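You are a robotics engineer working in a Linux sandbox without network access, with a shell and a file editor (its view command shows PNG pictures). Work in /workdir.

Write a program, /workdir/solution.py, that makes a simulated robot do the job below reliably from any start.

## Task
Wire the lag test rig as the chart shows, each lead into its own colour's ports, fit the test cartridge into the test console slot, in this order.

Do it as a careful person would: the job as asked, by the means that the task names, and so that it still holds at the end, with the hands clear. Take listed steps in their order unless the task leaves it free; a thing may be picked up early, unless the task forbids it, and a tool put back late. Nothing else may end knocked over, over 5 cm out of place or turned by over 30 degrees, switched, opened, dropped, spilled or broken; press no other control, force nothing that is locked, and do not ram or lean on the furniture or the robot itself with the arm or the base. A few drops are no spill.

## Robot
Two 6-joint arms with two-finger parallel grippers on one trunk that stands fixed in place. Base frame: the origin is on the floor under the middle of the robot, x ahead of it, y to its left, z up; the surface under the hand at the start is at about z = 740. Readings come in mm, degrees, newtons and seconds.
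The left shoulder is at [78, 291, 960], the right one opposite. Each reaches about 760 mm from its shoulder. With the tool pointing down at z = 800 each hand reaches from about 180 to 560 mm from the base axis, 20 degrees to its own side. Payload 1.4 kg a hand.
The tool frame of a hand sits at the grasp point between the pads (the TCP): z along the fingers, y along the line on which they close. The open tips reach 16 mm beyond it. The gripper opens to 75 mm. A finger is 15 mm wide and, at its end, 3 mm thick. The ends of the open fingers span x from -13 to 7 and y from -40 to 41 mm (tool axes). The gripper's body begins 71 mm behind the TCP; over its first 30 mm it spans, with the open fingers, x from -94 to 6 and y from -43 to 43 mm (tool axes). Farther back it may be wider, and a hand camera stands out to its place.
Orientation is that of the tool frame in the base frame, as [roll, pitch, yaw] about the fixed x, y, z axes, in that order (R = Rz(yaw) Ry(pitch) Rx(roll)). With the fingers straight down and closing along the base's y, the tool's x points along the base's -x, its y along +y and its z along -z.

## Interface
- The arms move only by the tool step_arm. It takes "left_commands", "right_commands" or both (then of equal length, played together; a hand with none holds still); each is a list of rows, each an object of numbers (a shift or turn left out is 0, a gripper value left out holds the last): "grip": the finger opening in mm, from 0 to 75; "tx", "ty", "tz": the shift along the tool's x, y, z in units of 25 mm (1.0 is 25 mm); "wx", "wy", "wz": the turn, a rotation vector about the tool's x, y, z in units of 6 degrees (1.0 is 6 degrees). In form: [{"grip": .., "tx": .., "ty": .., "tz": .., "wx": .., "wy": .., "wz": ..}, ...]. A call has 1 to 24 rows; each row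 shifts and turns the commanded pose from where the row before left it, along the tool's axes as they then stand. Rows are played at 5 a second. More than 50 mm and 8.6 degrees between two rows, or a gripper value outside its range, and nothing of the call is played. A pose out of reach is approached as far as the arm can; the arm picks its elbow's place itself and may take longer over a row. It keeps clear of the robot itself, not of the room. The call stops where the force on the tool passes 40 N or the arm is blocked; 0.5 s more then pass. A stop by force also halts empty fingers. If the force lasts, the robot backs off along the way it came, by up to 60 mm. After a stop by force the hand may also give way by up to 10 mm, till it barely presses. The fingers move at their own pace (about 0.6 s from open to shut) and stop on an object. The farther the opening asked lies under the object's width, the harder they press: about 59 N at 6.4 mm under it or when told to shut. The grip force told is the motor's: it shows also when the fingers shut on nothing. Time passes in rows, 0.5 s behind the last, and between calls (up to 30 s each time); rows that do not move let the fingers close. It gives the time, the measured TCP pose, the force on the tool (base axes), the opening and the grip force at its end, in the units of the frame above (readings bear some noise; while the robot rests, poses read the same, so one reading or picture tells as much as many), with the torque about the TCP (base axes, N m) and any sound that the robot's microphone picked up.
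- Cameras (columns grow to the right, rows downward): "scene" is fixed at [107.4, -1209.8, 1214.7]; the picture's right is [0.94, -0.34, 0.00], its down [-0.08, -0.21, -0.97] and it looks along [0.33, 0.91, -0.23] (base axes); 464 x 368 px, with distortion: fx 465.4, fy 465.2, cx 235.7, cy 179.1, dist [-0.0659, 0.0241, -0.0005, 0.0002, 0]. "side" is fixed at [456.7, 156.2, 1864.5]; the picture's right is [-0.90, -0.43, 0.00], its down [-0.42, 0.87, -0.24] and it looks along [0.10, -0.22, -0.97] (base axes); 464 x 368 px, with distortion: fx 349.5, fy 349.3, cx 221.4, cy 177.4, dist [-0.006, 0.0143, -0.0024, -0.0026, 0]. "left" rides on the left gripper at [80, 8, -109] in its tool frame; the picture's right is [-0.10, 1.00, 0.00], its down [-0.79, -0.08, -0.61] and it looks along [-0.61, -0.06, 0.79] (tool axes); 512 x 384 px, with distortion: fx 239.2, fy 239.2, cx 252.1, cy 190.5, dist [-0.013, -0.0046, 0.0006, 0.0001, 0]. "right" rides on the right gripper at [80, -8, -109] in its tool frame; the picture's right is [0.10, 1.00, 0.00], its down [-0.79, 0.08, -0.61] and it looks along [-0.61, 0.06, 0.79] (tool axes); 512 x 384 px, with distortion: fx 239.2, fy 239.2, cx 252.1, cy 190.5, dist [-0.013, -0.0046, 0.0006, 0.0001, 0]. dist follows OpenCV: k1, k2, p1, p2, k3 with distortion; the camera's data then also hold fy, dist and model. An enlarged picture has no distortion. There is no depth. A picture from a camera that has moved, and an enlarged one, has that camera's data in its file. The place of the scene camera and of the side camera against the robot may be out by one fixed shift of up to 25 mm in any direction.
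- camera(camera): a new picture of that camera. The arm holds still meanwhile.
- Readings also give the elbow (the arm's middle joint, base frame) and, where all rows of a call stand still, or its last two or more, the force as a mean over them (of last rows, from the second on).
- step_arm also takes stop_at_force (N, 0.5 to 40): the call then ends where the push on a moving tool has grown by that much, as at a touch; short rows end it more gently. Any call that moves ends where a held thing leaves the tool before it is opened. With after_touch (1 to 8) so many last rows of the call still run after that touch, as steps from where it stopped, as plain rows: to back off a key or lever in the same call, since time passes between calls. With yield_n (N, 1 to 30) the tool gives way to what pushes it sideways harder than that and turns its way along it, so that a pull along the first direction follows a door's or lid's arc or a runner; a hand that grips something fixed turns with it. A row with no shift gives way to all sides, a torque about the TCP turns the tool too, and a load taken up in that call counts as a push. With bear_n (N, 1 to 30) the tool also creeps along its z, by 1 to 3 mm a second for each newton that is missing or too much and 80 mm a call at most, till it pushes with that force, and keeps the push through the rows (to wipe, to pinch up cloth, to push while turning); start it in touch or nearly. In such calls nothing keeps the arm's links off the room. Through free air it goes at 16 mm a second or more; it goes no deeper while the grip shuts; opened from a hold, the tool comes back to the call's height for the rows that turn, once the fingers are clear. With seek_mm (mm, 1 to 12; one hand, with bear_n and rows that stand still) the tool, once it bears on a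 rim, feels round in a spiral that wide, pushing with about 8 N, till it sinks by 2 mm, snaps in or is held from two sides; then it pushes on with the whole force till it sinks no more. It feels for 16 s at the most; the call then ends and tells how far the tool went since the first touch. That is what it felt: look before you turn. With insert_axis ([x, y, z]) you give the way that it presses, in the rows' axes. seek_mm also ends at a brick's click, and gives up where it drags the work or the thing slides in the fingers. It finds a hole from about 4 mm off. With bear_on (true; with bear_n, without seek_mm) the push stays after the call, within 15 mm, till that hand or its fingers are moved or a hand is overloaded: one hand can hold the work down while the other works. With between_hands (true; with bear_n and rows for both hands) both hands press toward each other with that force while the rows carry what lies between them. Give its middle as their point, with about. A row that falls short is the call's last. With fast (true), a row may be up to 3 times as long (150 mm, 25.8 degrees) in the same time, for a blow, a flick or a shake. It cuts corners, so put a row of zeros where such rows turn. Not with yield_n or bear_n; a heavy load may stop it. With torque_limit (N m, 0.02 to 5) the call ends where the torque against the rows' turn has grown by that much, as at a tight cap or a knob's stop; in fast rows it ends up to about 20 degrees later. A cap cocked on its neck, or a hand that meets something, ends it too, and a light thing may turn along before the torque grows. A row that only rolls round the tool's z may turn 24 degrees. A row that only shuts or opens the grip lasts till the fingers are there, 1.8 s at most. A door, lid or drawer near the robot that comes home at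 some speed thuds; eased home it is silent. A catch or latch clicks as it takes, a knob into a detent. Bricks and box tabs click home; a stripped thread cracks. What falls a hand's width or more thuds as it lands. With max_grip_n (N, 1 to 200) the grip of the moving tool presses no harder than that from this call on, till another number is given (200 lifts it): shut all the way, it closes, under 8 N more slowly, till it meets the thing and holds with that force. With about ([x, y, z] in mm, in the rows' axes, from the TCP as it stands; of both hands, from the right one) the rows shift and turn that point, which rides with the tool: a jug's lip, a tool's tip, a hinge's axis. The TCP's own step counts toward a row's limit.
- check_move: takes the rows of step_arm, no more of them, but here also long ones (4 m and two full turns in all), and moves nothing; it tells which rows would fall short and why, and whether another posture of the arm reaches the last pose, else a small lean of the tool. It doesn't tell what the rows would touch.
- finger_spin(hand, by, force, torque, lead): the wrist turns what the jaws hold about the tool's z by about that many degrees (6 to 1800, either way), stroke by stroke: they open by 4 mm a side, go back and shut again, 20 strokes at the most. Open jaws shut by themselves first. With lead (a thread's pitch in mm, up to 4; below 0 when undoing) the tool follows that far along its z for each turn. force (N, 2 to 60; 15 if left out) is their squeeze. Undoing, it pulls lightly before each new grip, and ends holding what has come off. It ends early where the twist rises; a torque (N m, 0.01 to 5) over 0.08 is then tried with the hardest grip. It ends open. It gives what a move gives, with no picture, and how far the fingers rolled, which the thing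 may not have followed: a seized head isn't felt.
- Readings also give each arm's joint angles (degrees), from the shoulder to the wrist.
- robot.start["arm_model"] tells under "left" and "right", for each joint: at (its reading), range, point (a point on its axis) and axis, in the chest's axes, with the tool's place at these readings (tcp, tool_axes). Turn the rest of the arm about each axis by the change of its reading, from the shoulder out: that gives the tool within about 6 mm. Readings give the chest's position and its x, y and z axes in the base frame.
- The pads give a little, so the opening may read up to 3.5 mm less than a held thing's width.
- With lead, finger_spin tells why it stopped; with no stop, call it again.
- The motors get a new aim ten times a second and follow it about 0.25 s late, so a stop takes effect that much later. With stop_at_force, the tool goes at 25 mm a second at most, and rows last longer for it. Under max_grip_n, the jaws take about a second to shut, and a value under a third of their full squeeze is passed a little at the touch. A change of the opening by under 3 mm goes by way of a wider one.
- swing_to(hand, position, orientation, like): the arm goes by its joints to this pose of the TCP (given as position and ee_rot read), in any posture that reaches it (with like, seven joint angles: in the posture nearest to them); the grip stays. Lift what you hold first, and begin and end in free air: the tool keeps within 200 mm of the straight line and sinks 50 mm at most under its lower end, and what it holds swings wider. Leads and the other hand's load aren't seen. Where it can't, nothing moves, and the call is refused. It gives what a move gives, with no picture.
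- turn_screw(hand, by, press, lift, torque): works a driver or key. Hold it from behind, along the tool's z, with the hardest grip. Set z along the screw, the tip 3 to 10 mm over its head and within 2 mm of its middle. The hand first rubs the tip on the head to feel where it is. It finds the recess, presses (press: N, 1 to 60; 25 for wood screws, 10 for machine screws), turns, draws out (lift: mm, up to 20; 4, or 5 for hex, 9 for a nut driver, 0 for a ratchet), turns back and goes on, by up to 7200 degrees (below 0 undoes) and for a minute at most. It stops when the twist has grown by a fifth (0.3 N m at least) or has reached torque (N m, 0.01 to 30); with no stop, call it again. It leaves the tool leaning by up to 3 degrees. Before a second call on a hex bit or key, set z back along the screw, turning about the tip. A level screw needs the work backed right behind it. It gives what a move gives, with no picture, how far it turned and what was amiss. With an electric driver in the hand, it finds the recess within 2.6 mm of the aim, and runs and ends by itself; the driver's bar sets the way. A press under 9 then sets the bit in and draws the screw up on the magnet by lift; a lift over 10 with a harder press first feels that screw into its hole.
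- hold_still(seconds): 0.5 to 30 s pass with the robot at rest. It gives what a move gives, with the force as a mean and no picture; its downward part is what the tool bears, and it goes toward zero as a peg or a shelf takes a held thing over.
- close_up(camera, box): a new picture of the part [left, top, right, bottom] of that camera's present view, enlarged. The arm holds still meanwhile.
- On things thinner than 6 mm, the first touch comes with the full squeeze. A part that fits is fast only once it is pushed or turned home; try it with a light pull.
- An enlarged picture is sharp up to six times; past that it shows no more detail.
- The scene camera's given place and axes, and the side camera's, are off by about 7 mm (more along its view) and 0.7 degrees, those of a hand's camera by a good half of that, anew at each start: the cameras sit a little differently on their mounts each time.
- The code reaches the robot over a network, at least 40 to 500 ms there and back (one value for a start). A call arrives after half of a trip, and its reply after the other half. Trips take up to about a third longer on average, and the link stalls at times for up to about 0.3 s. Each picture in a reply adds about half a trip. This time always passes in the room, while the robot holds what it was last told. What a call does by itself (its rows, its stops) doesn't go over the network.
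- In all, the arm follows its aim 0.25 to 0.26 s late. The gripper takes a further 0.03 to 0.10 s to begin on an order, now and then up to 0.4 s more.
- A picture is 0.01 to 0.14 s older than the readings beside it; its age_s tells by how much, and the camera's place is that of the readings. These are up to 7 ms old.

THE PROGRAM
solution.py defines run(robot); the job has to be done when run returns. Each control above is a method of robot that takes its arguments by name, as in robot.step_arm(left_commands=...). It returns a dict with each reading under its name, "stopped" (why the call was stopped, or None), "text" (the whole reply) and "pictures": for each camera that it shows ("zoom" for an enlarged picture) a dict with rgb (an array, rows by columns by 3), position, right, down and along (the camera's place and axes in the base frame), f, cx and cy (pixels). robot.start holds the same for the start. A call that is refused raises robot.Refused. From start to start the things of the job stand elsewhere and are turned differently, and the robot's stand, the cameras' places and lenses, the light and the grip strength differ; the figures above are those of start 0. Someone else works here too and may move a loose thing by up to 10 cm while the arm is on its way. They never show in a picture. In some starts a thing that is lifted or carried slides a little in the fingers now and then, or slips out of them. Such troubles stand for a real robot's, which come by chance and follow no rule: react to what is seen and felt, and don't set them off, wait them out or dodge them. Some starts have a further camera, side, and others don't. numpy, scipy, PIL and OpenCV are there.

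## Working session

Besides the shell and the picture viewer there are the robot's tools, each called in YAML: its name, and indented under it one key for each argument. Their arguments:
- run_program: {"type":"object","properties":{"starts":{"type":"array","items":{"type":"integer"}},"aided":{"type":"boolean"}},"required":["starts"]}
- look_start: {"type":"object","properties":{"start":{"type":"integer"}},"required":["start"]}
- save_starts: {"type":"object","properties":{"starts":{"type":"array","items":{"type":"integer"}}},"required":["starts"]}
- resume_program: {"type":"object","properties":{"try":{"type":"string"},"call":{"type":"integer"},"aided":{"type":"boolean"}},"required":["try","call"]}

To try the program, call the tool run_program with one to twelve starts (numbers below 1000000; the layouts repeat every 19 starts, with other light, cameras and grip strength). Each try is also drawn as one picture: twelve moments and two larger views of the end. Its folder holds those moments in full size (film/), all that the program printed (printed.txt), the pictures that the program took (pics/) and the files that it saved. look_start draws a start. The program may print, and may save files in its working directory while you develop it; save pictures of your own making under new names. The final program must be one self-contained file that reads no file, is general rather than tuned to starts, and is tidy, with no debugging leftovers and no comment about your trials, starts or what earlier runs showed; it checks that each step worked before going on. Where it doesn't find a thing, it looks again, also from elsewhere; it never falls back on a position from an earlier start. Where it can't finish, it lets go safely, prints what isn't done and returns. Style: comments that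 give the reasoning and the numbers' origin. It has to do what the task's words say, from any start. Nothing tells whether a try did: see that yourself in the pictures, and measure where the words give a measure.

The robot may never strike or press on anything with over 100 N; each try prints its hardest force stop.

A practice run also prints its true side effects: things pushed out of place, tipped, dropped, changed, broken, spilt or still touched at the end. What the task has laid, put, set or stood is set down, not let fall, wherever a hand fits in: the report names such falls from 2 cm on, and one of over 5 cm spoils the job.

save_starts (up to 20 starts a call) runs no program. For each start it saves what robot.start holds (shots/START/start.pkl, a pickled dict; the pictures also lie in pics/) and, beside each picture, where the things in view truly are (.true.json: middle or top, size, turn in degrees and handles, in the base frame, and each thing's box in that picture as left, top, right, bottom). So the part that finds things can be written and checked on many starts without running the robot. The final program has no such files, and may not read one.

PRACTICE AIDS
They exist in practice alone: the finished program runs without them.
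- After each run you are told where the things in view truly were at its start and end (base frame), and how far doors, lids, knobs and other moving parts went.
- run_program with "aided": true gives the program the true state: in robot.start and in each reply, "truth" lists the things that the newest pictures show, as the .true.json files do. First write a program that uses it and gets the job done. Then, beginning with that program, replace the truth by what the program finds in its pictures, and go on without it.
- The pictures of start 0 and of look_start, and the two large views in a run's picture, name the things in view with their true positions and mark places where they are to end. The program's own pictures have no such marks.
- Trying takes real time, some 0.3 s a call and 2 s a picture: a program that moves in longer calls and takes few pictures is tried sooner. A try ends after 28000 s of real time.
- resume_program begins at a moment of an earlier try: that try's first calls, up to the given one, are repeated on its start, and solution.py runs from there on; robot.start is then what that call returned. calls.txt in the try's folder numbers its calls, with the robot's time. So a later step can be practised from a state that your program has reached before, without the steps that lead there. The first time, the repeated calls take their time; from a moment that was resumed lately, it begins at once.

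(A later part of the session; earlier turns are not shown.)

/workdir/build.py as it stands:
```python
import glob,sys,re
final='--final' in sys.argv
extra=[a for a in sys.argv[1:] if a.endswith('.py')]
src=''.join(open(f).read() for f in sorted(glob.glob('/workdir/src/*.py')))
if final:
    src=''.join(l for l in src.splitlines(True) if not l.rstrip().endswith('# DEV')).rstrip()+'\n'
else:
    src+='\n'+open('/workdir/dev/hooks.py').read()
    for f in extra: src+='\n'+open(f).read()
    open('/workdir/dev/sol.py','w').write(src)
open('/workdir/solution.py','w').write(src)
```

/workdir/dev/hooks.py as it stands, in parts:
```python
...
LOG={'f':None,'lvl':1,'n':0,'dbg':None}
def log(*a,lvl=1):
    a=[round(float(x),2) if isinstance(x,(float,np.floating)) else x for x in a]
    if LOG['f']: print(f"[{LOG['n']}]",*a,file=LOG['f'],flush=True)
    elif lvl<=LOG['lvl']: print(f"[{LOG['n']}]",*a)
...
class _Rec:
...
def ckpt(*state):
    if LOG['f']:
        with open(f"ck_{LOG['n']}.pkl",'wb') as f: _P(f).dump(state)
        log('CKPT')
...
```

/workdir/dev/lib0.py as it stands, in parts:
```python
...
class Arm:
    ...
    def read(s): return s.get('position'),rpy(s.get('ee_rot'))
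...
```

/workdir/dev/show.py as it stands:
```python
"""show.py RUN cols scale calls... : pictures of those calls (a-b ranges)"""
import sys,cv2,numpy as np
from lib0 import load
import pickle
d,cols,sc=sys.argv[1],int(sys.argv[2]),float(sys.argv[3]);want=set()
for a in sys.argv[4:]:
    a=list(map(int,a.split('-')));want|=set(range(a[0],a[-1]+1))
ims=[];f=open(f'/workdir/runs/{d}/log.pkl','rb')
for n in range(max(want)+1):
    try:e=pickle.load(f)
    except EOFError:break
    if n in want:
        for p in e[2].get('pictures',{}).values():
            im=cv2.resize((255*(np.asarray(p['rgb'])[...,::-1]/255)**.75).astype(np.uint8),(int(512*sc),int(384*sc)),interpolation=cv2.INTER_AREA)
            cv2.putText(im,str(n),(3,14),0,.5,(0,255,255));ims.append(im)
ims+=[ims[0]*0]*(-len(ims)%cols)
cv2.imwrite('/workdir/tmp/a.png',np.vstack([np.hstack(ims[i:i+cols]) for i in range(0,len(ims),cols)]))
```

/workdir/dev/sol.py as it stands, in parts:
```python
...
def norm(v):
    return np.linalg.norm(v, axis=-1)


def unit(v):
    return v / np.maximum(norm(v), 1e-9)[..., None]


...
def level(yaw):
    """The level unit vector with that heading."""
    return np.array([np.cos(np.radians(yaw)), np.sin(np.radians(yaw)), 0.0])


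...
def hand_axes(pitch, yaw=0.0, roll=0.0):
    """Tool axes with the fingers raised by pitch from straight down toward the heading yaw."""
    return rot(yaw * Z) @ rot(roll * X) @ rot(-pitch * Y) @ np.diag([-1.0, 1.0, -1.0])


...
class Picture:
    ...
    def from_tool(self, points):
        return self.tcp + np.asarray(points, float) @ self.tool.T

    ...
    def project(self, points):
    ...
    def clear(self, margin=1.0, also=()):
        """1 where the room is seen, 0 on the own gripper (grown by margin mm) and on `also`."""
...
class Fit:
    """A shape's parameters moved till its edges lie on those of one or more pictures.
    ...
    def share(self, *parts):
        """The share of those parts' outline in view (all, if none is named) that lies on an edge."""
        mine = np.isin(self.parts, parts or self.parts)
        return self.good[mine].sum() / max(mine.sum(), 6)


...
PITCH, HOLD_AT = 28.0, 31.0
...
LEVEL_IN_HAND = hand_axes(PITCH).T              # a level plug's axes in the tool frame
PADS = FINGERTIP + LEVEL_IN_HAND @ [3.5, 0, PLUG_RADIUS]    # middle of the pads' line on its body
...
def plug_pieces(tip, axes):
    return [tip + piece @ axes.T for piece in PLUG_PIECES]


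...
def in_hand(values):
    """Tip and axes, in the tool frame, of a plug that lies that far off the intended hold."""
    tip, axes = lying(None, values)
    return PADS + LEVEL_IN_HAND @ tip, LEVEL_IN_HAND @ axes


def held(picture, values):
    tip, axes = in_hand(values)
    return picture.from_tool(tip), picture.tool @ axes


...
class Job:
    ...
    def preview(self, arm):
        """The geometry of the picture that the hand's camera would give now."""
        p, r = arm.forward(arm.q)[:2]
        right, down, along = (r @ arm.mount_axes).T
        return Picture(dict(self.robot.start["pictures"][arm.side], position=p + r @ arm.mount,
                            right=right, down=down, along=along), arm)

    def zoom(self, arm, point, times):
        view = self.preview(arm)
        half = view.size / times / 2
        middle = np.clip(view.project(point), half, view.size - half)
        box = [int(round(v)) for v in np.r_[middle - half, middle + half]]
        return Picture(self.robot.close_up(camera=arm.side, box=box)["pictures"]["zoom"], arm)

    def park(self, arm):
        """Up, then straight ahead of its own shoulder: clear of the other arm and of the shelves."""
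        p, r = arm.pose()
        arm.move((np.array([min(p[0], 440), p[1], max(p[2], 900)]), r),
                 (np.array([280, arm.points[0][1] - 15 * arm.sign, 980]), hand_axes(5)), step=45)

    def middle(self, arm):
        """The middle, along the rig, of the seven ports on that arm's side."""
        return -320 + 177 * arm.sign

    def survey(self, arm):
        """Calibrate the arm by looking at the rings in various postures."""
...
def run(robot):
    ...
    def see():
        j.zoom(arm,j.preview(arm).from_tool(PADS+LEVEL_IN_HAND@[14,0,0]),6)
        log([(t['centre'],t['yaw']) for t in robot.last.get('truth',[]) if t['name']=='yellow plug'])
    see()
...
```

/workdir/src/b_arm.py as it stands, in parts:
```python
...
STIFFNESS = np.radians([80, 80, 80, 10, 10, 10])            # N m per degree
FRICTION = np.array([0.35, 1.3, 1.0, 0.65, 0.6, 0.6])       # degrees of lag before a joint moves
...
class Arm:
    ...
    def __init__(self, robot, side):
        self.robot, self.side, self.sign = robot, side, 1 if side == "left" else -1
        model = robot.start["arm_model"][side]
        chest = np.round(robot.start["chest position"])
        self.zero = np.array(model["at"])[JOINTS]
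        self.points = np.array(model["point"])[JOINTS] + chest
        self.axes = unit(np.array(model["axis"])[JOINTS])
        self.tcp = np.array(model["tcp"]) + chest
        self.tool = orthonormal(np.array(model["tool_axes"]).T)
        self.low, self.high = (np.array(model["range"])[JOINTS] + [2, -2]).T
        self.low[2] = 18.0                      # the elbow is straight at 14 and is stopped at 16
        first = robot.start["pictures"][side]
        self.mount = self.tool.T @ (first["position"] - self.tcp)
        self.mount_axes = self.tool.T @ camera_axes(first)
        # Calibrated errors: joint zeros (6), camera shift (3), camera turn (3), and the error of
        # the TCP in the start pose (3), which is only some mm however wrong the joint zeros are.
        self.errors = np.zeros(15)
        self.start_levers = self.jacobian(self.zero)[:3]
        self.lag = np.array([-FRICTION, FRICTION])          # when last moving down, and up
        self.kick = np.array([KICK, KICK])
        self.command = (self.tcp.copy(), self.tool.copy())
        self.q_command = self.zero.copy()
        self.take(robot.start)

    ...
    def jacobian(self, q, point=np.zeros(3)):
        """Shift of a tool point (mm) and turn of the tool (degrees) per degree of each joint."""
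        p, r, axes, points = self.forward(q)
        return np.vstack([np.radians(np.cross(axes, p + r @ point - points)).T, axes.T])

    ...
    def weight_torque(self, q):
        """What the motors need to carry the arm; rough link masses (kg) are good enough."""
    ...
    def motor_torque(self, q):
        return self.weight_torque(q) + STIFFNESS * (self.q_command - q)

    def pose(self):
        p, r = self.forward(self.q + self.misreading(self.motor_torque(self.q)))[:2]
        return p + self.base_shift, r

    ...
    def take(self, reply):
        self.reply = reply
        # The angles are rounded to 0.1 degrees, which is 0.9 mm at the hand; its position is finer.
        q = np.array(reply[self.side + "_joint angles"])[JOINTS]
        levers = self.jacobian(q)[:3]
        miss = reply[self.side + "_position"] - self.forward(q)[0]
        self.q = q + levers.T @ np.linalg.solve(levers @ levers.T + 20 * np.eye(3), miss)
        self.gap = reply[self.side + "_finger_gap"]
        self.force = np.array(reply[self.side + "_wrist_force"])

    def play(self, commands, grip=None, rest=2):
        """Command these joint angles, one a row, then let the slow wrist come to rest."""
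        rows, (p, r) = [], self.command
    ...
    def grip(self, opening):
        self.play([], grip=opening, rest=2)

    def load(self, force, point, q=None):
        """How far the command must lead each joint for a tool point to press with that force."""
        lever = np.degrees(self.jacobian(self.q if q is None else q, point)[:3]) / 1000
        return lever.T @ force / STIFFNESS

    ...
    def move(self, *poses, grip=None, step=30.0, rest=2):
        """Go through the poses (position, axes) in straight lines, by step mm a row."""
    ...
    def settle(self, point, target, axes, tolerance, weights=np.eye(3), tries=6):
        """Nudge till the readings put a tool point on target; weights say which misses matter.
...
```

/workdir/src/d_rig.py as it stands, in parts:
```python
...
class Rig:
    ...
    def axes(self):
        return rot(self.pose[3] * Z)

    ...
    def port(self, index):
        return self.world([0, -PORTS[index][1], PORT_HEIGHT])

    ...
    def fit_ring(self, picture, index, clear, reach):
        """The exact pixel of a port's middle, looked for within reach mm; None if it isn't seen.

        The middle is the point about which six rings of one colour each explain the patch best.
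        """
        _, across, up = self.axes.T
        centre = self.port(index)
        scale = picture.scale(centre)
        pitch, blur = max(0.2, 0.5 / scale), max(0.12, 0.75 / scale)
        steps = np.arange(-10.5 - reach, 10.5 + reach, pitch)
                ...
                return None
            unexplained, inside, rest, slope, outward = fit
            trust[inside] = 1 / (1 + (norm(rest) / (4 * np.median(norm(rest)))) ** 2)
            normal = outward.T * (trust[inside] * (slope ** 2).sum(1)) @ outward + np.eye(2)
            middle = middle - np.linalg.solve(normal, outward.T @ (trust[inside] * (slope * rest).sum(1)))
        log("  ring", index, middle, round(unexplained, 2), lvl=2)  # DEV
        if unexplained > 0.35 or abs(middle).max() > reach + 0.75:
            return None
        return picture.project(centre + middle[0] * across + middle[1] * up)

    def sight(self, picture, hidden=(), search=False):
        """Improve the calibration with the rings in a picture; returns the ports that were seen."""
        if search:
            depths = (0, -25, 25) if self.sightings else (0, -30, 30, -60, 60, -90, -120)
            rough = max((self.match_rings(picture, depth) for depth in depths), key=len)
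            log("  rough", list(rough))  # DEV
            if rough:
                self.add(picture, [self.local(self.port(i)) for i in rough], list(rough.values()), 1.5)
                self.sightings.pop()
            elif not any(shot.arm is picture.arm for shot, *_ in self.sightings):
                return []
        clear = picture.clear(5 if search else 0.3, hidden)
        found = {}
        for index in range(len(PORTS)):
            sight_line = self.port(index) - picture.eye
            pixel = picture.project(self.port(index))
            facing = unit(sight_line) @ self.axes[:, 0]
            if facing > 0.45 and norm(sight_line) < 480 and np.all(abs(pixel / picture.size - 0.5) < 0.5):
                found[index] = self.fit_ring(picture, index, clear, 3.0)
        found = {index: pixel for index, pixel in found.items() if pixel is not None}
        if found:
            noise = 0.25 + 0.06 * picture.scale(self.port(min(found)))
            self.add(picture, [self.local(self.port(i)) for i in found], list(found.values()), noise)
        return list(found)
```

```bash
cd /workdir && cut -c1-420 runs/012_start0/log.txt; cd dev; python3 show.py 012_start0 4 0.8 1-21
```

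```text
[1] [([544.0, 288.0, 769.0], -90.0), ([488.0, 123.0, 746.0], -129.0)]
[2] SOUND heard snap
[2] F12 [ 4.64 -1.03 -0.  ] F [-21.5   0.1   2.1] lead [ -0.25  -0.33  -4.59 -15.2    0.22  -0.12] 104.77 ['heard: snap']
[3] [([548.0, 288.0, 769.0], -90.0), ([488.0, 123.0, 746.0], -130.0)]
[4] F12 [ 4.69  0.72 -0.09] F [-18.8   0.    3.8] lead [ -0.05  -0.21  -4.09 -16.99   0.37  -0.14] 107.09 []
[5] [([548.0, 288.0, 770.0], -90.0), ([488.0, 123.0, 746.0], -130.0)]
[6] F13 [ 4.89  0.77 -0.22] F [-24.1  -0.4   4.1] lead [ -0.1   -0.18  -4.84 -17.82   0.36  -0.05] 116.43 []
[7] F14 [ 4.89  0.3  -0.26] F [-26.5  -0.2   1.4] lead [ -0.16  -0.23  -5.45 -18.81   0.33  -0.12] 125.91 []
[8] [([548.0, 288.0, 770.0], -90.0), ([488.0, 123.0, 746.0], -130.0)]
[9] F15 [ 4.93  0.21 -0.09] F [-25.1   0.5   1.2] lead [ -0.17  -0.54  -5.17 -20.92   0.39  -0.21] 134.63 []
[10] F16 [ 4.96  0.23 -0.09] F [-28.6  -1.6   1.6] lead [ -0.17  -0.56  -5.82 -21.91   0.38  -0.13] 144.16 []
[11] [([548.0, 288.0, 770.0], -90.0), ([488.0, 123.0, 746.0], -130.0)]
[12] F17 [ 5.11  0.36 -0.05] F [-29.7  -0.4   2.4] lead [ -0.17  -0.68  -6.04 -23.41   0.41  -0.17] 152.99 []
[13] F18 [ 5.19  0.33 -0.11] F [-28.2   0.    1. ] lead [ -0.18  -0.82  -6.39 -24.74   0.42  -0.14] 162.48 []
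[14] [([548.0, 288.0, 770.0], -90.0), ([488.0, 123.0, 746.0], -130.0)]
[15] F19 [ 5.2   0.41 -0.18] F [-30.5  -0.2   1.1] lead [ -0.17  -0.85  -6.88 -25.96   0.48  -0.19] 171.66 []
[16] STOP t: 127.5
left_position: [539.5, 290.4, 779.0]
left_ee_rot: [-179.6, 24.7, 177.2]
left_wrist_force: [-1.8, -1.3, 1.7]
left_mean force: [-31.23, 0.3, 2.39]
left_wrist_torque: [0.04, -0.24, 0.01]
left_finger_gap: 9.9
left_grip_force: 58.7
left_joint angles: [0.9, 44.4, 0.0, 91.1, 19.8, 88.8, -1.7]
left_elbow: [265.0, 297.0, 1149.2]
right_position: [279.4, -282.8, 981.5]
right_ee_rot: [180.0, 6.5, 179.7]
right_wrist_force: [-0.7, 0.4, 0.5]
right_mean force: [0.82, -0.37, -0.1]
right_wrist_torque: [0.01, 0.03, 0.01]
right_finger_gap: 74.9
right_grip_force: 0.1
right_joint angles: [4.0, -7.8, 0.0, 110.8, 70.5, 90.5, 4.3]
right_elbow: [43.9, -301.1, 1222.1]
left joints allow a turn about the tool's z of: [120.0, -120.0]
chest position: [0.1, -0.1, 960.1]
chest axes: [[1.0, -0.0002, 0.0002], [0.0002, 1.0, 0.0], [-0.0002, 0.0, 1.0]]
stops so far: 1
stopped in row 6 (left hand): the arm was blocked; the commanded pose is now the measured one
[16] left arm: stopped in row 6 (left hand): the arm was blocked; the commanded pose is now the measured one [5.73 1.15 1.22] F [-1.8 -1.3  1.7] lead [0. 0. 0. 0. 0. 0.] 0.0 ['stops so far: 1', 'stopped in row 6 (left hand): the arm was blocked; the commanded pose is now the measured one']
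[17] [([548.0, 288.0, 771.0], -90.0), ([488.0, 123.0, 746.0], -130.0)]
[18] seek [ 4.   -3.39 -4.24] F [-21.1   3.2  11. ] lead [ -1.5   -6.28  13.49 -15.12  -3.1   -0.5 ] 4.24 ['the left tool went since the first touch: [0.9, -0.9, 0.0]', 'stops so far: 1']
[19] [([548.0, 288.0, 772.0], -89.0), ([488.0, 123.0, 746.0], -130.0)]
[20] after [ 3.96 -3.24 -4.4 ] F [-18.7   3.1  10.8] lead [ -1.55  -6.39  13.68 -15.32  -3.28  -0.7 ] 4.22 ['stops so far: 1']
[21] [([548.0, 288.0, 771.0], -89.0), ([488.0, 123.0, 746.0], -130.0)]
```

View /workdir/tmp/a.png

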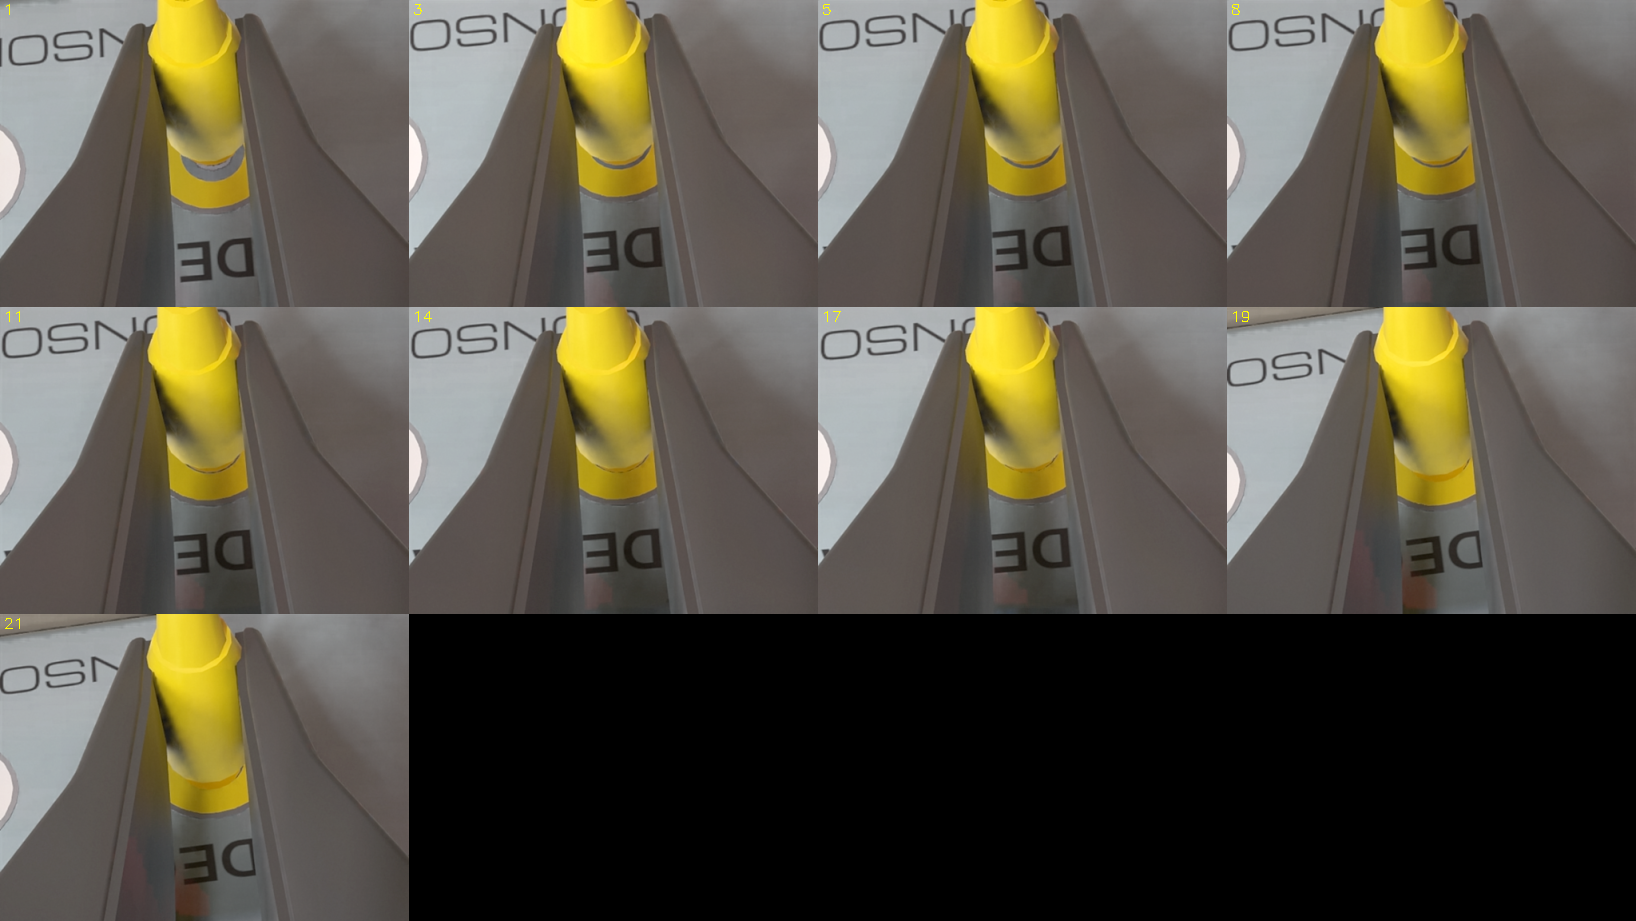

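```bash
cd /workdir && python3 - <<'EOF'
import re
s=open('src/b_arm.py').read()
s=s.replace('''        return self.weight_torque(q) + STIFFNESS * (self.q_command - q)
''','''        lead = self.q_command - q
        pressing = lead - np.clip(lead, -1.3 * FRICTION, 1.3 * FRICTION)
        return self.weight_torque(q) + STIFFNESS * (FRICTION * self.way + pressing)
''')
s=s.replace('''        self.q_command = self.zero.copy()
        self.take''','''        self.q = self.q_command = self.zero.copy()
        self.way = np.zeros(6)                  # from -1 to 1: on which side the play is taken up
        self.take''')
s=s.replace('''        self.q = q + levers.T @ np.linalg.solve(levers @ levers.T + 20 * np.eye(3), miss)
''','''        q = q + levers.T @ np.linalg.solve(levers @ levers.T + 20 * np.eye(3), miss)
        moved, lead = (q - self.q) * (abs(q - self.q) > 0.06), self.q_command - q
        driven = abs(lead) > np.where(moved, 0.6, 1.5) * FRICTION
        self.q, self.way = q, np.where(driven, np.sign(lead), np.clip(self.way + moved / 0.12, -1, 1))
        self.heard += reply.get("heard", "")
''')
s=s.replace("        self.take(robot.start)","        self.heard = \"\"\n        self.take(robot.start)")
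s=s.replace('self.heard += reply.get("heard", "")','self.heard += str(reply.get("heard", ""))')
open('src/b_arm.py','w').write(s)
s=open('src/d_rig.py').read()
s=s.replace('''"""The exact pixel of a port's middle, looked for within reach mm; None if it isn't seen.''','''"""Where on the front a port's middle shows, looked for within reach mm, or None.''')
s=s.replace("return picture.project(centre + middle[0] * across + middle[1] * up)","return centre + middle[0] * across + middle[1] * up")
s=s.replace("found = {index: pixel for index, pixel in found.items() if pixel is not None}","found = {index: picture.project(at) for index, at in found.items() if at is not None}")
open('src/d_rig.py','w').write(s)
EOF
cat > dev/exp6.py <<'EOF'
def put(arm,point,target,R): return (target-R@point,R)
def grasp(j,arm,T):
    rig=j.rig;yaw=T['yaw']+90;c=np.r_[T['centre'][:2],rig.bench+5.8]-5*level(yaw)
    R=hand_axes(PITCH,yaw)
    arm.move(put(arm,PADS,c+90*Z,R),put(arm,PADS,c+30*Z-10*level(yaw),R),grip=20,rest=3)
    pic=j.zoom(arm,c,5);view=[(pic,pic.clear(1))]
    fit=max((Fit(view,lying,plug_outline,np.r_[c+[x,y,0],yaw,0],[6,6,1.5,6,3],3) for x in(-8,-4,0,4) for y in(-5,0,5)),key=Fit.share)
    log('lying',fit.values-np.r_[c,yaw,0],fit.share())
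    c=np.r_[fit.values[:2],rig.bench+5.8];yaw=fit.values[3];R=hand_axes(PITCH,yaw)
    arm.move(put(arm,PADS,c+16*Z,R),step=10);arm.settle(PADS,c+15*Z,R,1.5,np.diag([1,1,.3]))
    arm.move(put(arm,PADS,c-1.0*Z,R),step=5,rest=3)
    arm.grip(0)
    arm.move(put(arm,PADS,c+35*Z,R),step=12)
def trial(j,arm,index,hold,mode):
    rig=j.rig;port=rig.port(index);ax=rig.axes[:,0]
    def see(refit=False):
        nonlocal hold
        pic=j.zoom(arm,j.preview(arm).from_tool(PADS+LEVEL_IN_HAND@[14,0,0]),6);pic.gap=11.6
        fit=Fit([(pic,pic.clear(.4))],held,plug_outline,hold,[4,.7,3,2,8],2.5 if refit else 1)
        d=in_hand(fit.values)[0]-in_hand(hold)[0]
        if refit:hold=fit.values
        tip,A=held(pic,hold);ring=rig.fit_ring(pic,index,pic.clear(.3,plug_pieces(tip,A)),3.5)
        if ring is None: log('noring');ring=port
        ball=tip-1.6*A[:,0];ray=ball-pic.eye;on=pic.eye+ray*((port-pic.eye)@ax-1.6)/(ray@ax)
        p,r=arm.pose();bias=(tip-ring)-(p+r@in_hand(hold)[0]-port)
        log('  see',hold,fit.share(),'refit',d@LEVEL_IN_HAND,'tip',(tip-ring)@rig.axes,'e',((on-ring)@rig.axes)[1:],'bias',bias)
        return tip-ring,on-ring+1.6*ax,bias
    def at():
        p,r=arm.pose();return (p+r@pt-port)@rig.axes
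    def push(F,ahead=0,share=.7):
        dq=np.linalg.solve(arm.jacobian(arm.q,pt),np.r_[ax*np.sign(F),0,0,0])
        return arm.q+dq*ahead+share*np.where(dq>0,arm.lag[1],arm.lag[0])*np.clip(abs(dq)*50,0,1)*[1,1,1,0,0,0]+arm.load(F*ax,pt)
    pt,A=in_hand(hold);R=rig.axes@A.T
    p,r=arm.pose();arm.move(put(arm,pt,port-30*ax+12*Z,R),step=25,rest=2)
    see(True);pt,A=in_hand(hold);R=rig.axes@A.T
    L=arm.jacobian(arm.q,pt)[:3,3];u=-unit(L);W=np.eye(3)-0.85*np.outer(u,u);goal=-0.3*ax-7*u
    arm.move(put(arm,pt,port+goal,R),step=6,rest=3)
    off,e,bias=see();n=LOG['n']
    arm.settle(pt,port+goal-bias,arm.pose()[1],0.8,W,4);n=LOG['n']-n
    q0=arm.q.copy();d=np.zeros(6);d[3]=-((-(at()+bias)@u+4.5)/norm(L)+1.3)
    arm.play([q0+d*s for s in(.5,.75,1)],rest=1)
    for k in range(6):
        off,e,bias=see();a0=at()
        q1=arm.q_command;q=push(4);arm.play([(q+q1)/2,q],rest=2);a1=at()
        w=np.array([0,0,0,0,2.5,0]);v=np.array([0,.7,0,0,0,0])
        if a1[0]<2: arm.play([q+w,q+w+v,q-w,q-w+v,q],rest=1)
        a2=at();log('TRY',mode,index,k,'n',n,'e',(e@rig.axes)[1:],'touch',a0,'press',a1-a0,'wiggle',a2-a0,'IN' if a2[0]>2 else '')
        if a2[0]>2:break
        light=np.array([0,0,0,-2.2,0,0]);arm.play([arm.q+light],rest=1)
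        off,e,bias=see();a0=at();J=arm.jacobian(arm.q,pt)[:3]
        if mode==0:
            step=np.zeros(6);step[2:5]=np.linalg.solve(J[:,2:5],-e);step*=(abs(step)>[9,9,.2,0,.1,9])
            lead=np.sign(step)*[0,0,1.0,0,1.4,0]
            q=arm.q;arm.play([q+light+lead*[1,1,1.3,1,1,1]+step*.5,q+light+lead+step],rest=1)
        else:
            p,r=arm.pose();T=p+r@pt-e-5*u
            arm.play([arm.q+[0,0,0,2,0,0]],rest=1);arm.settle(pt,T,arm.pose()[1],0.5,W,4)
            p,r=arm.pose();q0=arm.q.copy();d[3]=-(((T-p-r@pt)@u+5+4.5)/norm(L)+1.3);arm.play([q0+d*s for s in(.5,.75,1)],rest=1)
        log('  slide',-e[1:],at()-a0)
    for F in(3,6,9,12):
        arm.play([push(-F,3,1)],rest=1)
        if at()[0]<-2:break
    p,r=arm.pose();arm.move((p-15*ax+10*Z,r))
    return hold
def run(robot):
    robot=_Rec(robot);j=Job(robot);rig=j.rig
    truth=[t for t in robot.start['truth'] if 'plug' in t['name']]
    j.park(j.right);arm=j.left;j.survey(arm);ckpt(j)
    Y_=sorted([t for t in truth if t['name']=='yellow plug'],key=lambda t:-t['centre'][1])
    grasp(j,arm,Y_[0]);ckpt(j);hold=np.zeros(5)
    for k,index in enumerate([2,1,0,1,2,3,4,5,6,5,4,3]):
        try: hold=trial(j,arm,index,hold,(k+k//6)%2)
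        except Failed as e:
            log(e);p,r=arm.pose();arm.move((p+[-30,0,10],r))
EOF
python3 build.py dev/exp6.py
```

```text
(no output)
```

run_program:
  starts: [0,3,9]
  aided: true

```text
start 0: the program ran to its end; ended at 243 s after 182 calls; force stops 0; side effects: rig yellow lead a is still touched; picture: runs/013_start0/film.png
truly, at the start (base frame, mm): yellow lead middle [377.0, 153.0, 743.0]; yellow plug middle [491.0, 167.0, 746.0], turned -95.0 degrees; yellow plug middle [487.0, 121.0, 746.0], turned -95.0 degrees; white lead middle [371.0, 224.0, 743.0]; white plug middle [483.0, 251.0, 746.0], turned -88.0 degrees; white plug middle [484.0, 205.0, 746.0], turned -88.0 degrees; green lead middle [341.0, -64.0, 743.0]; green plug middle [452.0, -37.0, 746.0], turned -88.0 degrees; green plug middle [453.0, -83.0, 746.0], turned -88.0 degrees; blue lead middle [329.0, 40.0, 743.0]; blue plug middle [443.0, 50.0, 746.0], turned -96.0 degrees; blue plug middle [437.0, 5.0, 746.0], turned -96.0 degrees; red lead middle [289.0, -178.0, 743.0]; red plug middle [397.0, -139.0, 746.0], turned -82.0 degrees; red plug middle [403.0, -185.0, 746.0], turned -82.0 degrees; black lead middle [360.0, -364.0, 743.0]
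truly, at the end (base frame, mm): yellow lead middle [401.0, 103.0, 749.0]; yellow plug middle [508.0, 127.0, 771.0], turned -89.0 degrees; yellow plug middle [516.0, 100.0, 746.0], turned -79.0 degrees; white lead middle [371.0, 224.0, 743.0]; white plug middle [483.0, 251.0, 746.0], turned -88.0 degrees; white plug middle [484.0, 205.0, 746.0], turned -88.0 degrees; green lead middle [341.0, -64.0, 743.0]; green plug middle [452.0, -37.0, 746.0], turned -88.0 degrees; green plug middle [453.0, -83.0, 746.0], turned -88.0 degrees; blue lead middle [330.0, 38.0, 743.0]; blue plug middle [445.0, 47.0, 746.0], turned -92.0 degrees; blue plug middle [437.0, 5.0, 746.0], turned -96.0 degrees; red lead middle [289.0, -178.0, 743.0]; red plug middle [397.0, -139.0, 746.0], turned -82.0 degrees; red plug middle [403.0, -185.0, 746.0], turned -82.0 degrees; black lead middle [360.0, -364.0, 743.0]

start 3: the program ran to its end; ended at 198 s after 175 calls; force stops 0; side effects: rig yellow lead a is still touched; picture: runs/013_start3/film.png
truly, at the start (base frame, mm): yellow lead middle [322.0, 145.0, 743.0]; yellow plug middle [418.0, 207.0, 746.0], turned -69.0 degrees; yellow plug middle [435.0, 164.0, 746.0], turned -69.0 degrees; white lead middle [349.0, 359.0, 743.0]; white plug middle [455.0, 316.0, 746.0], turned -124.0 degrees; white plug middle [429.0, 278.0, 746.0], turned -124.0 degrees; green lead middle [350.0, -4.0, 744.0]; green plug middle [461.0, 12.0, 746.0], turned -89.0 degrees; green plug middle [463.0, -32.0, 746.0], turned -94.0 degrees; blue lead middle [398.0, 37.0, 743.0]; blue plug middle [496.0, 97.0, 746.0], turned -70.0 degrees; blue plug middle [511.0, 52.0, 746.0], turned -71.0 degrees; red lead middle [391.0,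 -86.0, 743.0]; red plug middle [503.0, -64.0, 746.0], turned -91.0 degrees; red plug middle [502.0, -110.0, 746.0], turned -91.0 degrees; black lead middle [386.0, -292.0, 743.0]
truly, at the end (base frame, mm): yellow lead middle [400.0, 145.0, 749.0]; yellow plug middle [503.0, 177.0, 768.0], turned -90.0 degrees; yellow plug middle [519.0, 123.0, 746.0], turned -88.0 degrees; white lead middle [349.0, 359.0, 743.0]; white plug middle [455.0, 316.0, 746.0], turned -124.0 degrees; white plug middle [429.0, 278.0, 746.0], turned -124.0 degrees; green lead middle [350.0, -4.0, 744.0]; green plug middle [461.0, 12.0, 746.0], turned -89.0 degrees; green plug middle [463.0, -31.0, 746.0], turned -94.0 degrees; blue lead middle [397.0, 37.0, 743.0]; blue plug middle [496.0, 97.0, 746.0], turned -70.0 degrees; blue plug middle [511.0, 52.0, 746.0], turned -71.0 degrees; red lead middle [391.0, -86.0, 743.0]; red plug middle [503.0, -64.0, 746.0], turned -91.0 degrees; red plug middle [502.0, -110.0, 746.0], turned -91.0 degrees; black lead middle [386.0, -292.0, 743.0]

start 9: the program ran to its end; ended at 317 s after 216 calls; force stops 0; side effects: rig yellow lead a is still touched; picture: runs/013_start9/film.png
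truly, at the start (base frame, mm): yellow lead middle [347.0, 239.0, 743.0]; yellow plug middle [456.0, 204.0, 746.0], turned -120.0 degrees; yellow plug middle [433.0, 164.0, 746.0], turned -120.0 degrees; white lead middle [395.0, 294.0, 743.0]; white plug middle [509.0, 299.0, 746.0], turned -99.0 degrees; white plug middle [502.0, 253.0, 746.0], turned -99.0 degrees; green lead middle [325.0, -26.0, 744.0]; green plug middle [429.0, 28.0, 746.0], turned -71.0 degrees; green plug middle [435.0, -15.0, 746.0], turned -75.0 degrees; blue lead middle [393.0, 135.0, 743.0]; blue plug middle [507.0, 136.0, 746.0], turned -101.0 degrees; blue plug middle [498.0, 91.0, 746.0], turned -101.0 degrees; red lead middle [388.0, -63.0, 743.0]; red plug middle [503.0, -59.0, 746.0], turned -95.0 degrees; red plug middle [495.0, -104.0, 746.0], turned -101.0 degrees; black lead middle [302.0, -328.0, 743.0]
truly, at the end (base frame, mm): yellow lead middle [396.0, 161.0, 750.0]; yellow plug middle [504.0, 177.0, 768.0], turned -90.0 degrees; yellow plug middle [508.0, 163.0, 746.0], turned -76.0 degrees; white lead middle [395.0, 295.0, 743.0]; white plug middle [509.0, 299.0, 746.0], turned -100.0 degrees; white plug middle [502.0, 253.0, 746.0], turned -99.0 degrees; green lead middle [325.0, -26.0, 744.0]; green plug middle [429.0, 28.0, 746.0], turned -71.0 degrees; green plug middle [435.0, -15.0, 746.0], turned -75.0 degrees; blue lead middle [392.0, 128.0, 743.0]; blue plug middle [509.0, 131.0, 746.0], turned -95.0 degrees; blue plug middle [496.0, 92.0, 746.0], turned -99.0 degrees; red lead middle [388.0, -63.0, 743.0]; red plug middle [503.0, -59.0, 746.0], turned -95.0 degrees; red plug middle [495.0, -104.0, 746.0], turned -101.0 degrees; black lead middle [302.0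, -328.0, 743.0]
```

```bash
cd /workdir; for d in runs/013*; do echo $d; grep -E "TRY|STOP|SOUND|END|noring" $d/log.txt | cut -c1-150 | tr -s ' '; done
```

```text
runs/013_start0
[34] TRY 0 2 0 n 1 e [0.04 0.88] touch [0.22 0.16 0.59] press [0.86 0.66 0.26] wiggle [2.07 0.35 0.53] IN
[44] noring
[46] TRY 1 1 0 n 2 e [0.99 1.31] touch [1.5 0.96 0.75] press [-0.04 0.32 -0.1 ] wiggle [1.48 0.1 0.46] IN
[57] TRY 0 0 0 n 1 e [-0.28 1.57] touch [1.37 1.34 1.44] press [ 0.36 -1.03 0.57] wiggle [ 2.6 -0.72 -0.24] IN
[66] noring
[67] TRY 1 1 0 n 1 e [1.22 1.58] touch [1.56 1.18 1.01] press [ 0.98 -0.07 0.35] wiggle [ 0.98 -0.07 0.35] IN
[79] TRY 0 2 0 n 2 e [0.14 0.81] touch [0.62 0.32 0.81] press [0.41 0.54 0.08] wiggle [2.6 0.44 0.46] IN
[93] TRY 1 3 0 n 4 e [0.25 1.21] touch [0.45 0.46 1.28] press [0.44 0.46 0.17] wiggle [2.73 0.35 0.15] IN
[105] TRY 1 4 0 n 2 e [0.16 0.73] touch [ 0.96 -0. 0.81] press [0.83 0.64 0.04] wiggle [2.26 0.75 0.23] IN
[118] TRY 0 5 0 n 3 e [0.4 1.59] touch [0.59 0.94 1.31] press [0.77 0.14 0.46] wiggle [ 1.32 -0.07 0.09] 
[123] TRY 0 5 1 n 3 e [0.15 0.77] touch [ 2.66 1.01 -0.2 ] press [ 1.21 -0.09 0.64] wiggle [ 1.21 -0.09 0.64] IN
[133] TRY 1 6 0 n 1 e [0.16 1.11] touch [0.79 0.36 1.12] press [ 1.24 0.56 -0.64] wiggle [ 1.24 0.56 -0.64] IN
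[144] TRY 0 5 0 n 1 e [-0.3 1.45] touch [1.26 1.33 1.37] press [-0.06 -1.15 0.38] wiggle [ 0.15 -0.89 0.19] 
[149] TRY 0 5 1 n 1 e [-0.12 0.05] touch [ 1.21 0.48 -0.67] press [1.62 0.37 0.91] wiggle [1.62 0.37 0.91] IN
[161] TRY 1 4 0 n 3 e [0.11 0.74] touch [1.33 0.27 0.35] press [0.93 0.64 0.25] wiggle [0.93 0.64 0.25] IN
[174] TRY 0 3 0 n 3 e [0.06 1.46] touch [0.66 0.18 1.45] press [0.56 0.69 0.09] wiggle [ 0.57 0.64 -0.07] 
[180] TRY 0 3 1 n 3 e [ 0.05 -0.22] touch [ 1.17 1.83 -0.48] press [ 0.39 -1.03 0.2 ] wiggle [ 2.22 -1.15 1.34] IN
runs/013_start3
[26] noring
[35] TRY 0 2 0 n 3 e [-0.85 0.77] touch [1.27 0.21 1.62] press [ 0.11 -0.35 -0.18] wiggle [ 0.29 0.26 -0.15] 
[40] TRY 0 2 1 n 3 e [ 0.06 -0.08] touch [1.92 1.23 0.21] press [ 1.02 -0.58 0.67] wiggle [ 1.02 -0.58 0.67] IN
[51] TRY 1 1 0 n 1 e [-1.7 0.74] touch [0.88 0.08 0.87] press [1.02 0.34 0.2 ] wiggle [2.46 0.68 0.6 ] IN
[62] TRY 0 0 0 n 1 e [0.14 1.36] touch [1.37 1.19 1.68] press [ 0.38 -0.95 0.45] wiggle [ 0.41 -0.87 0.4 ] 
[67] TRY 0 0 1 n 1 e [-0.06 -0.14] touch [1.7 0.83 0.31] press [ 1.46 -0.55 0.67] wiggle [ 1.46 -0.55 0.67] IN
[71] noring
[73] noring
[79] TRY 1 1 0 n 3 e [ 0.48 -0.37] touch [ 1.21 -0.22 0.2 ] press [2.03 0.89 1.38] wiggle [2.03 0.89 1.38] IN
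[90] TRY 0 2 0 n 1 e [-0.57 1.17] touch [1.52 1.06 1.97] press [ 0.3 -0.94 0.14] wiggle [ 0.49 -0.6 0.23] IN
[102] TRY 1 3 0 n 2 e [-0.19 1.1 ] touch [ 1.41 -0.37 2.22] press [ 0.35 0.88 -0.31] wiggle [ 0.6 1.18 -0.69] IN
[114] TRY 1 4 0 n 2 e [-0.75 0.19] touch [1.34 0.16 1.73] press [ 0.57 1.02 -0.3 ] wiggle [ 1.54 0.62 -0.27] IN
[118] noring
[126] TRY 0 5 0 n 2 e [-0.58 0.06] touch [1.12 0.73 1.13] press [0.74 0.05 0.24] wiggle [2.49 0.09 0.36] IN
[130] noring
[138] TRY 1 6 0 n 3 e [-0.12 0.8 ] touch [ 1.55 -0.98 1.87] press [ 0.52 1.75 -0.39] wiggle [ 0.52 1.75 -0.39] IN
[149] TRY 0 5 0 n 2 e [-0.66 0.17] touch [ 1.33 -0.27 1.71] press [ 0.69 1.19 -0.25] wiggle [ 0.69 1.19 -0.25] IN
[162] TRY 1 4 0 n 3 e [-1.57 0.48] touch [ 0.25 -0.11 1.32] press [1.46 0.33 0.54] wiggle [2.27 0.83 0.05] IN
[173] TRY 0 3 0 n 1 e [0.11 1.15] touch [1.09 0.45 1.92] press [0.76 0.27 0.16] wiggle [ 1.65 0.27 -0.34] IN
runs/013_start9
[33] TRY 0 2 0 n 1 e [-0.92 -0.48] touch [-0.18 -0.43 -1.26] press [1.67 1.27 0.99] wiggle [2.23 0.95 1.22] IN
[43] TRY 1 1 0 n 1 e [0.17 0.71] touch [ 2.55 0.55 -1.12] press [-0.52 -0.15 -0.33] wiggle [-0.52 -0.15 -0.33] IN
[54] TRY 0 0 0 n 2 e [0.13 1.03] touch [ 2.23 0.69 -1.41] press [-0.05 -0.36 -0.27] wiggle [-0.05 -0.36 -0.27] IN
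[58] noring
[67] TRY 1 1 0 n 3 e [ 0.83 -1.9 ] touch [ 0.53 -0. -3.09] press [-0.75 -0.31 -0.47] wiggle [-0.32 -0.42 -0.17] 
[78] TRY 1 1 1 n 3 e [-2.02 -1. ] touch [ 0.34 -1.96 -2.41] press [-0.32 -0.06 -0.36] wiggle [2.57 0.82 1.23] IN
[89] TRY 0 2 0 n 2 e [ 1.41 -1.81] touch [ 0.15 1.92 -2.02] press [ 2.7 -0.76 1.92] wiggle [ 2.7 -0.76 1.92] IN
[101] TRY 1 3 0 n 2 e [-0.43 -2.93] touch [ 0.04 1.77 -2.19] press [-0.74 -1.1 -0.31] wiggle [-0.7 -1.12 -0.52] 
[110] TRY 1 3 1 n 2 e [2.14 0.12] touch [-0.31 1.98 0.38] press [-0.15 1.56 -0.23] wiggle [ 0.88 -0.17 0.39] 
[121] TRY 1 3 2 n 2 e [ 1.04 -2.73] touch [ 0.14 2.87 -2.03] press [-0.79 -0.71 -0.29] wiggle [-0.67 -1.21 -0.39] 
[131] TRY 1 3 3 n 2 e [ 3.76 -0.29] touch [-0.63 3.8 0.36] press [-0.08 1.12 -0.48] wiggle [ 0.19 0.72 -0.36] 
[142] TRY 1 3 4 n 2 e [ 2.65 -1.03] touch [ 0.25 4.29 -0.2 ] press [-0.91 -0.31 -0.55] wiggle [ 1.78 -3.32 0.81] IN
[153] TRY 1 4 0 n 1 e [-0.87 0. ] touch [1.17 0.17 0.4 ] press [0.59 1.33 0.2 ] wiggle [2.76 1.23 0.41] IN
[157] noring
[164] TRY 0 5 0 n 1 e [-0.53 -0.8 ] touch [1.34 0.68 0.63] press [-0.3 0.03 -0.46] wiggle [2.28 0.66 0.51] IN
[168] noring
[174] TRY 1 6 0 n 1 e [-0.79 -0.46] touch [2.03 0.36 0.88] press [1.24 1.04 0.36] wiggle [1.24 1.04 0.36] IN
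[186] TRY 0 5 0 n 2 e [ 2.51 -2.96] touch [-0.3 1.2 -1.26] press [ 0.41 2.51 -0.66] wiggle [ 0.5 2.55 -0.74] 
[191] TRY 0 5 1 n 2 e [-1.01 0.37] touch [2.17 1.71 1.74] press [ 0.04 -0.13 -0.45] wiggle [ 0.04 -0.13 -0.45] IN
[202] TRY 1 4 0 n 1 e [-0.67 -0.64] touch [ 0.95 -0.39 0.21] press [ 0.3 1.28 -0.18] wiggle [2.26 1.5 0.73] IN
[214] TRY 0 3 0 n 2 e [ 1.33 -0.84] touch [ 0.29 2.33 -0.87] press [ 1.49 -1.04 0.86] wiggle [ 2.47 -1.37 1.04] IN
```

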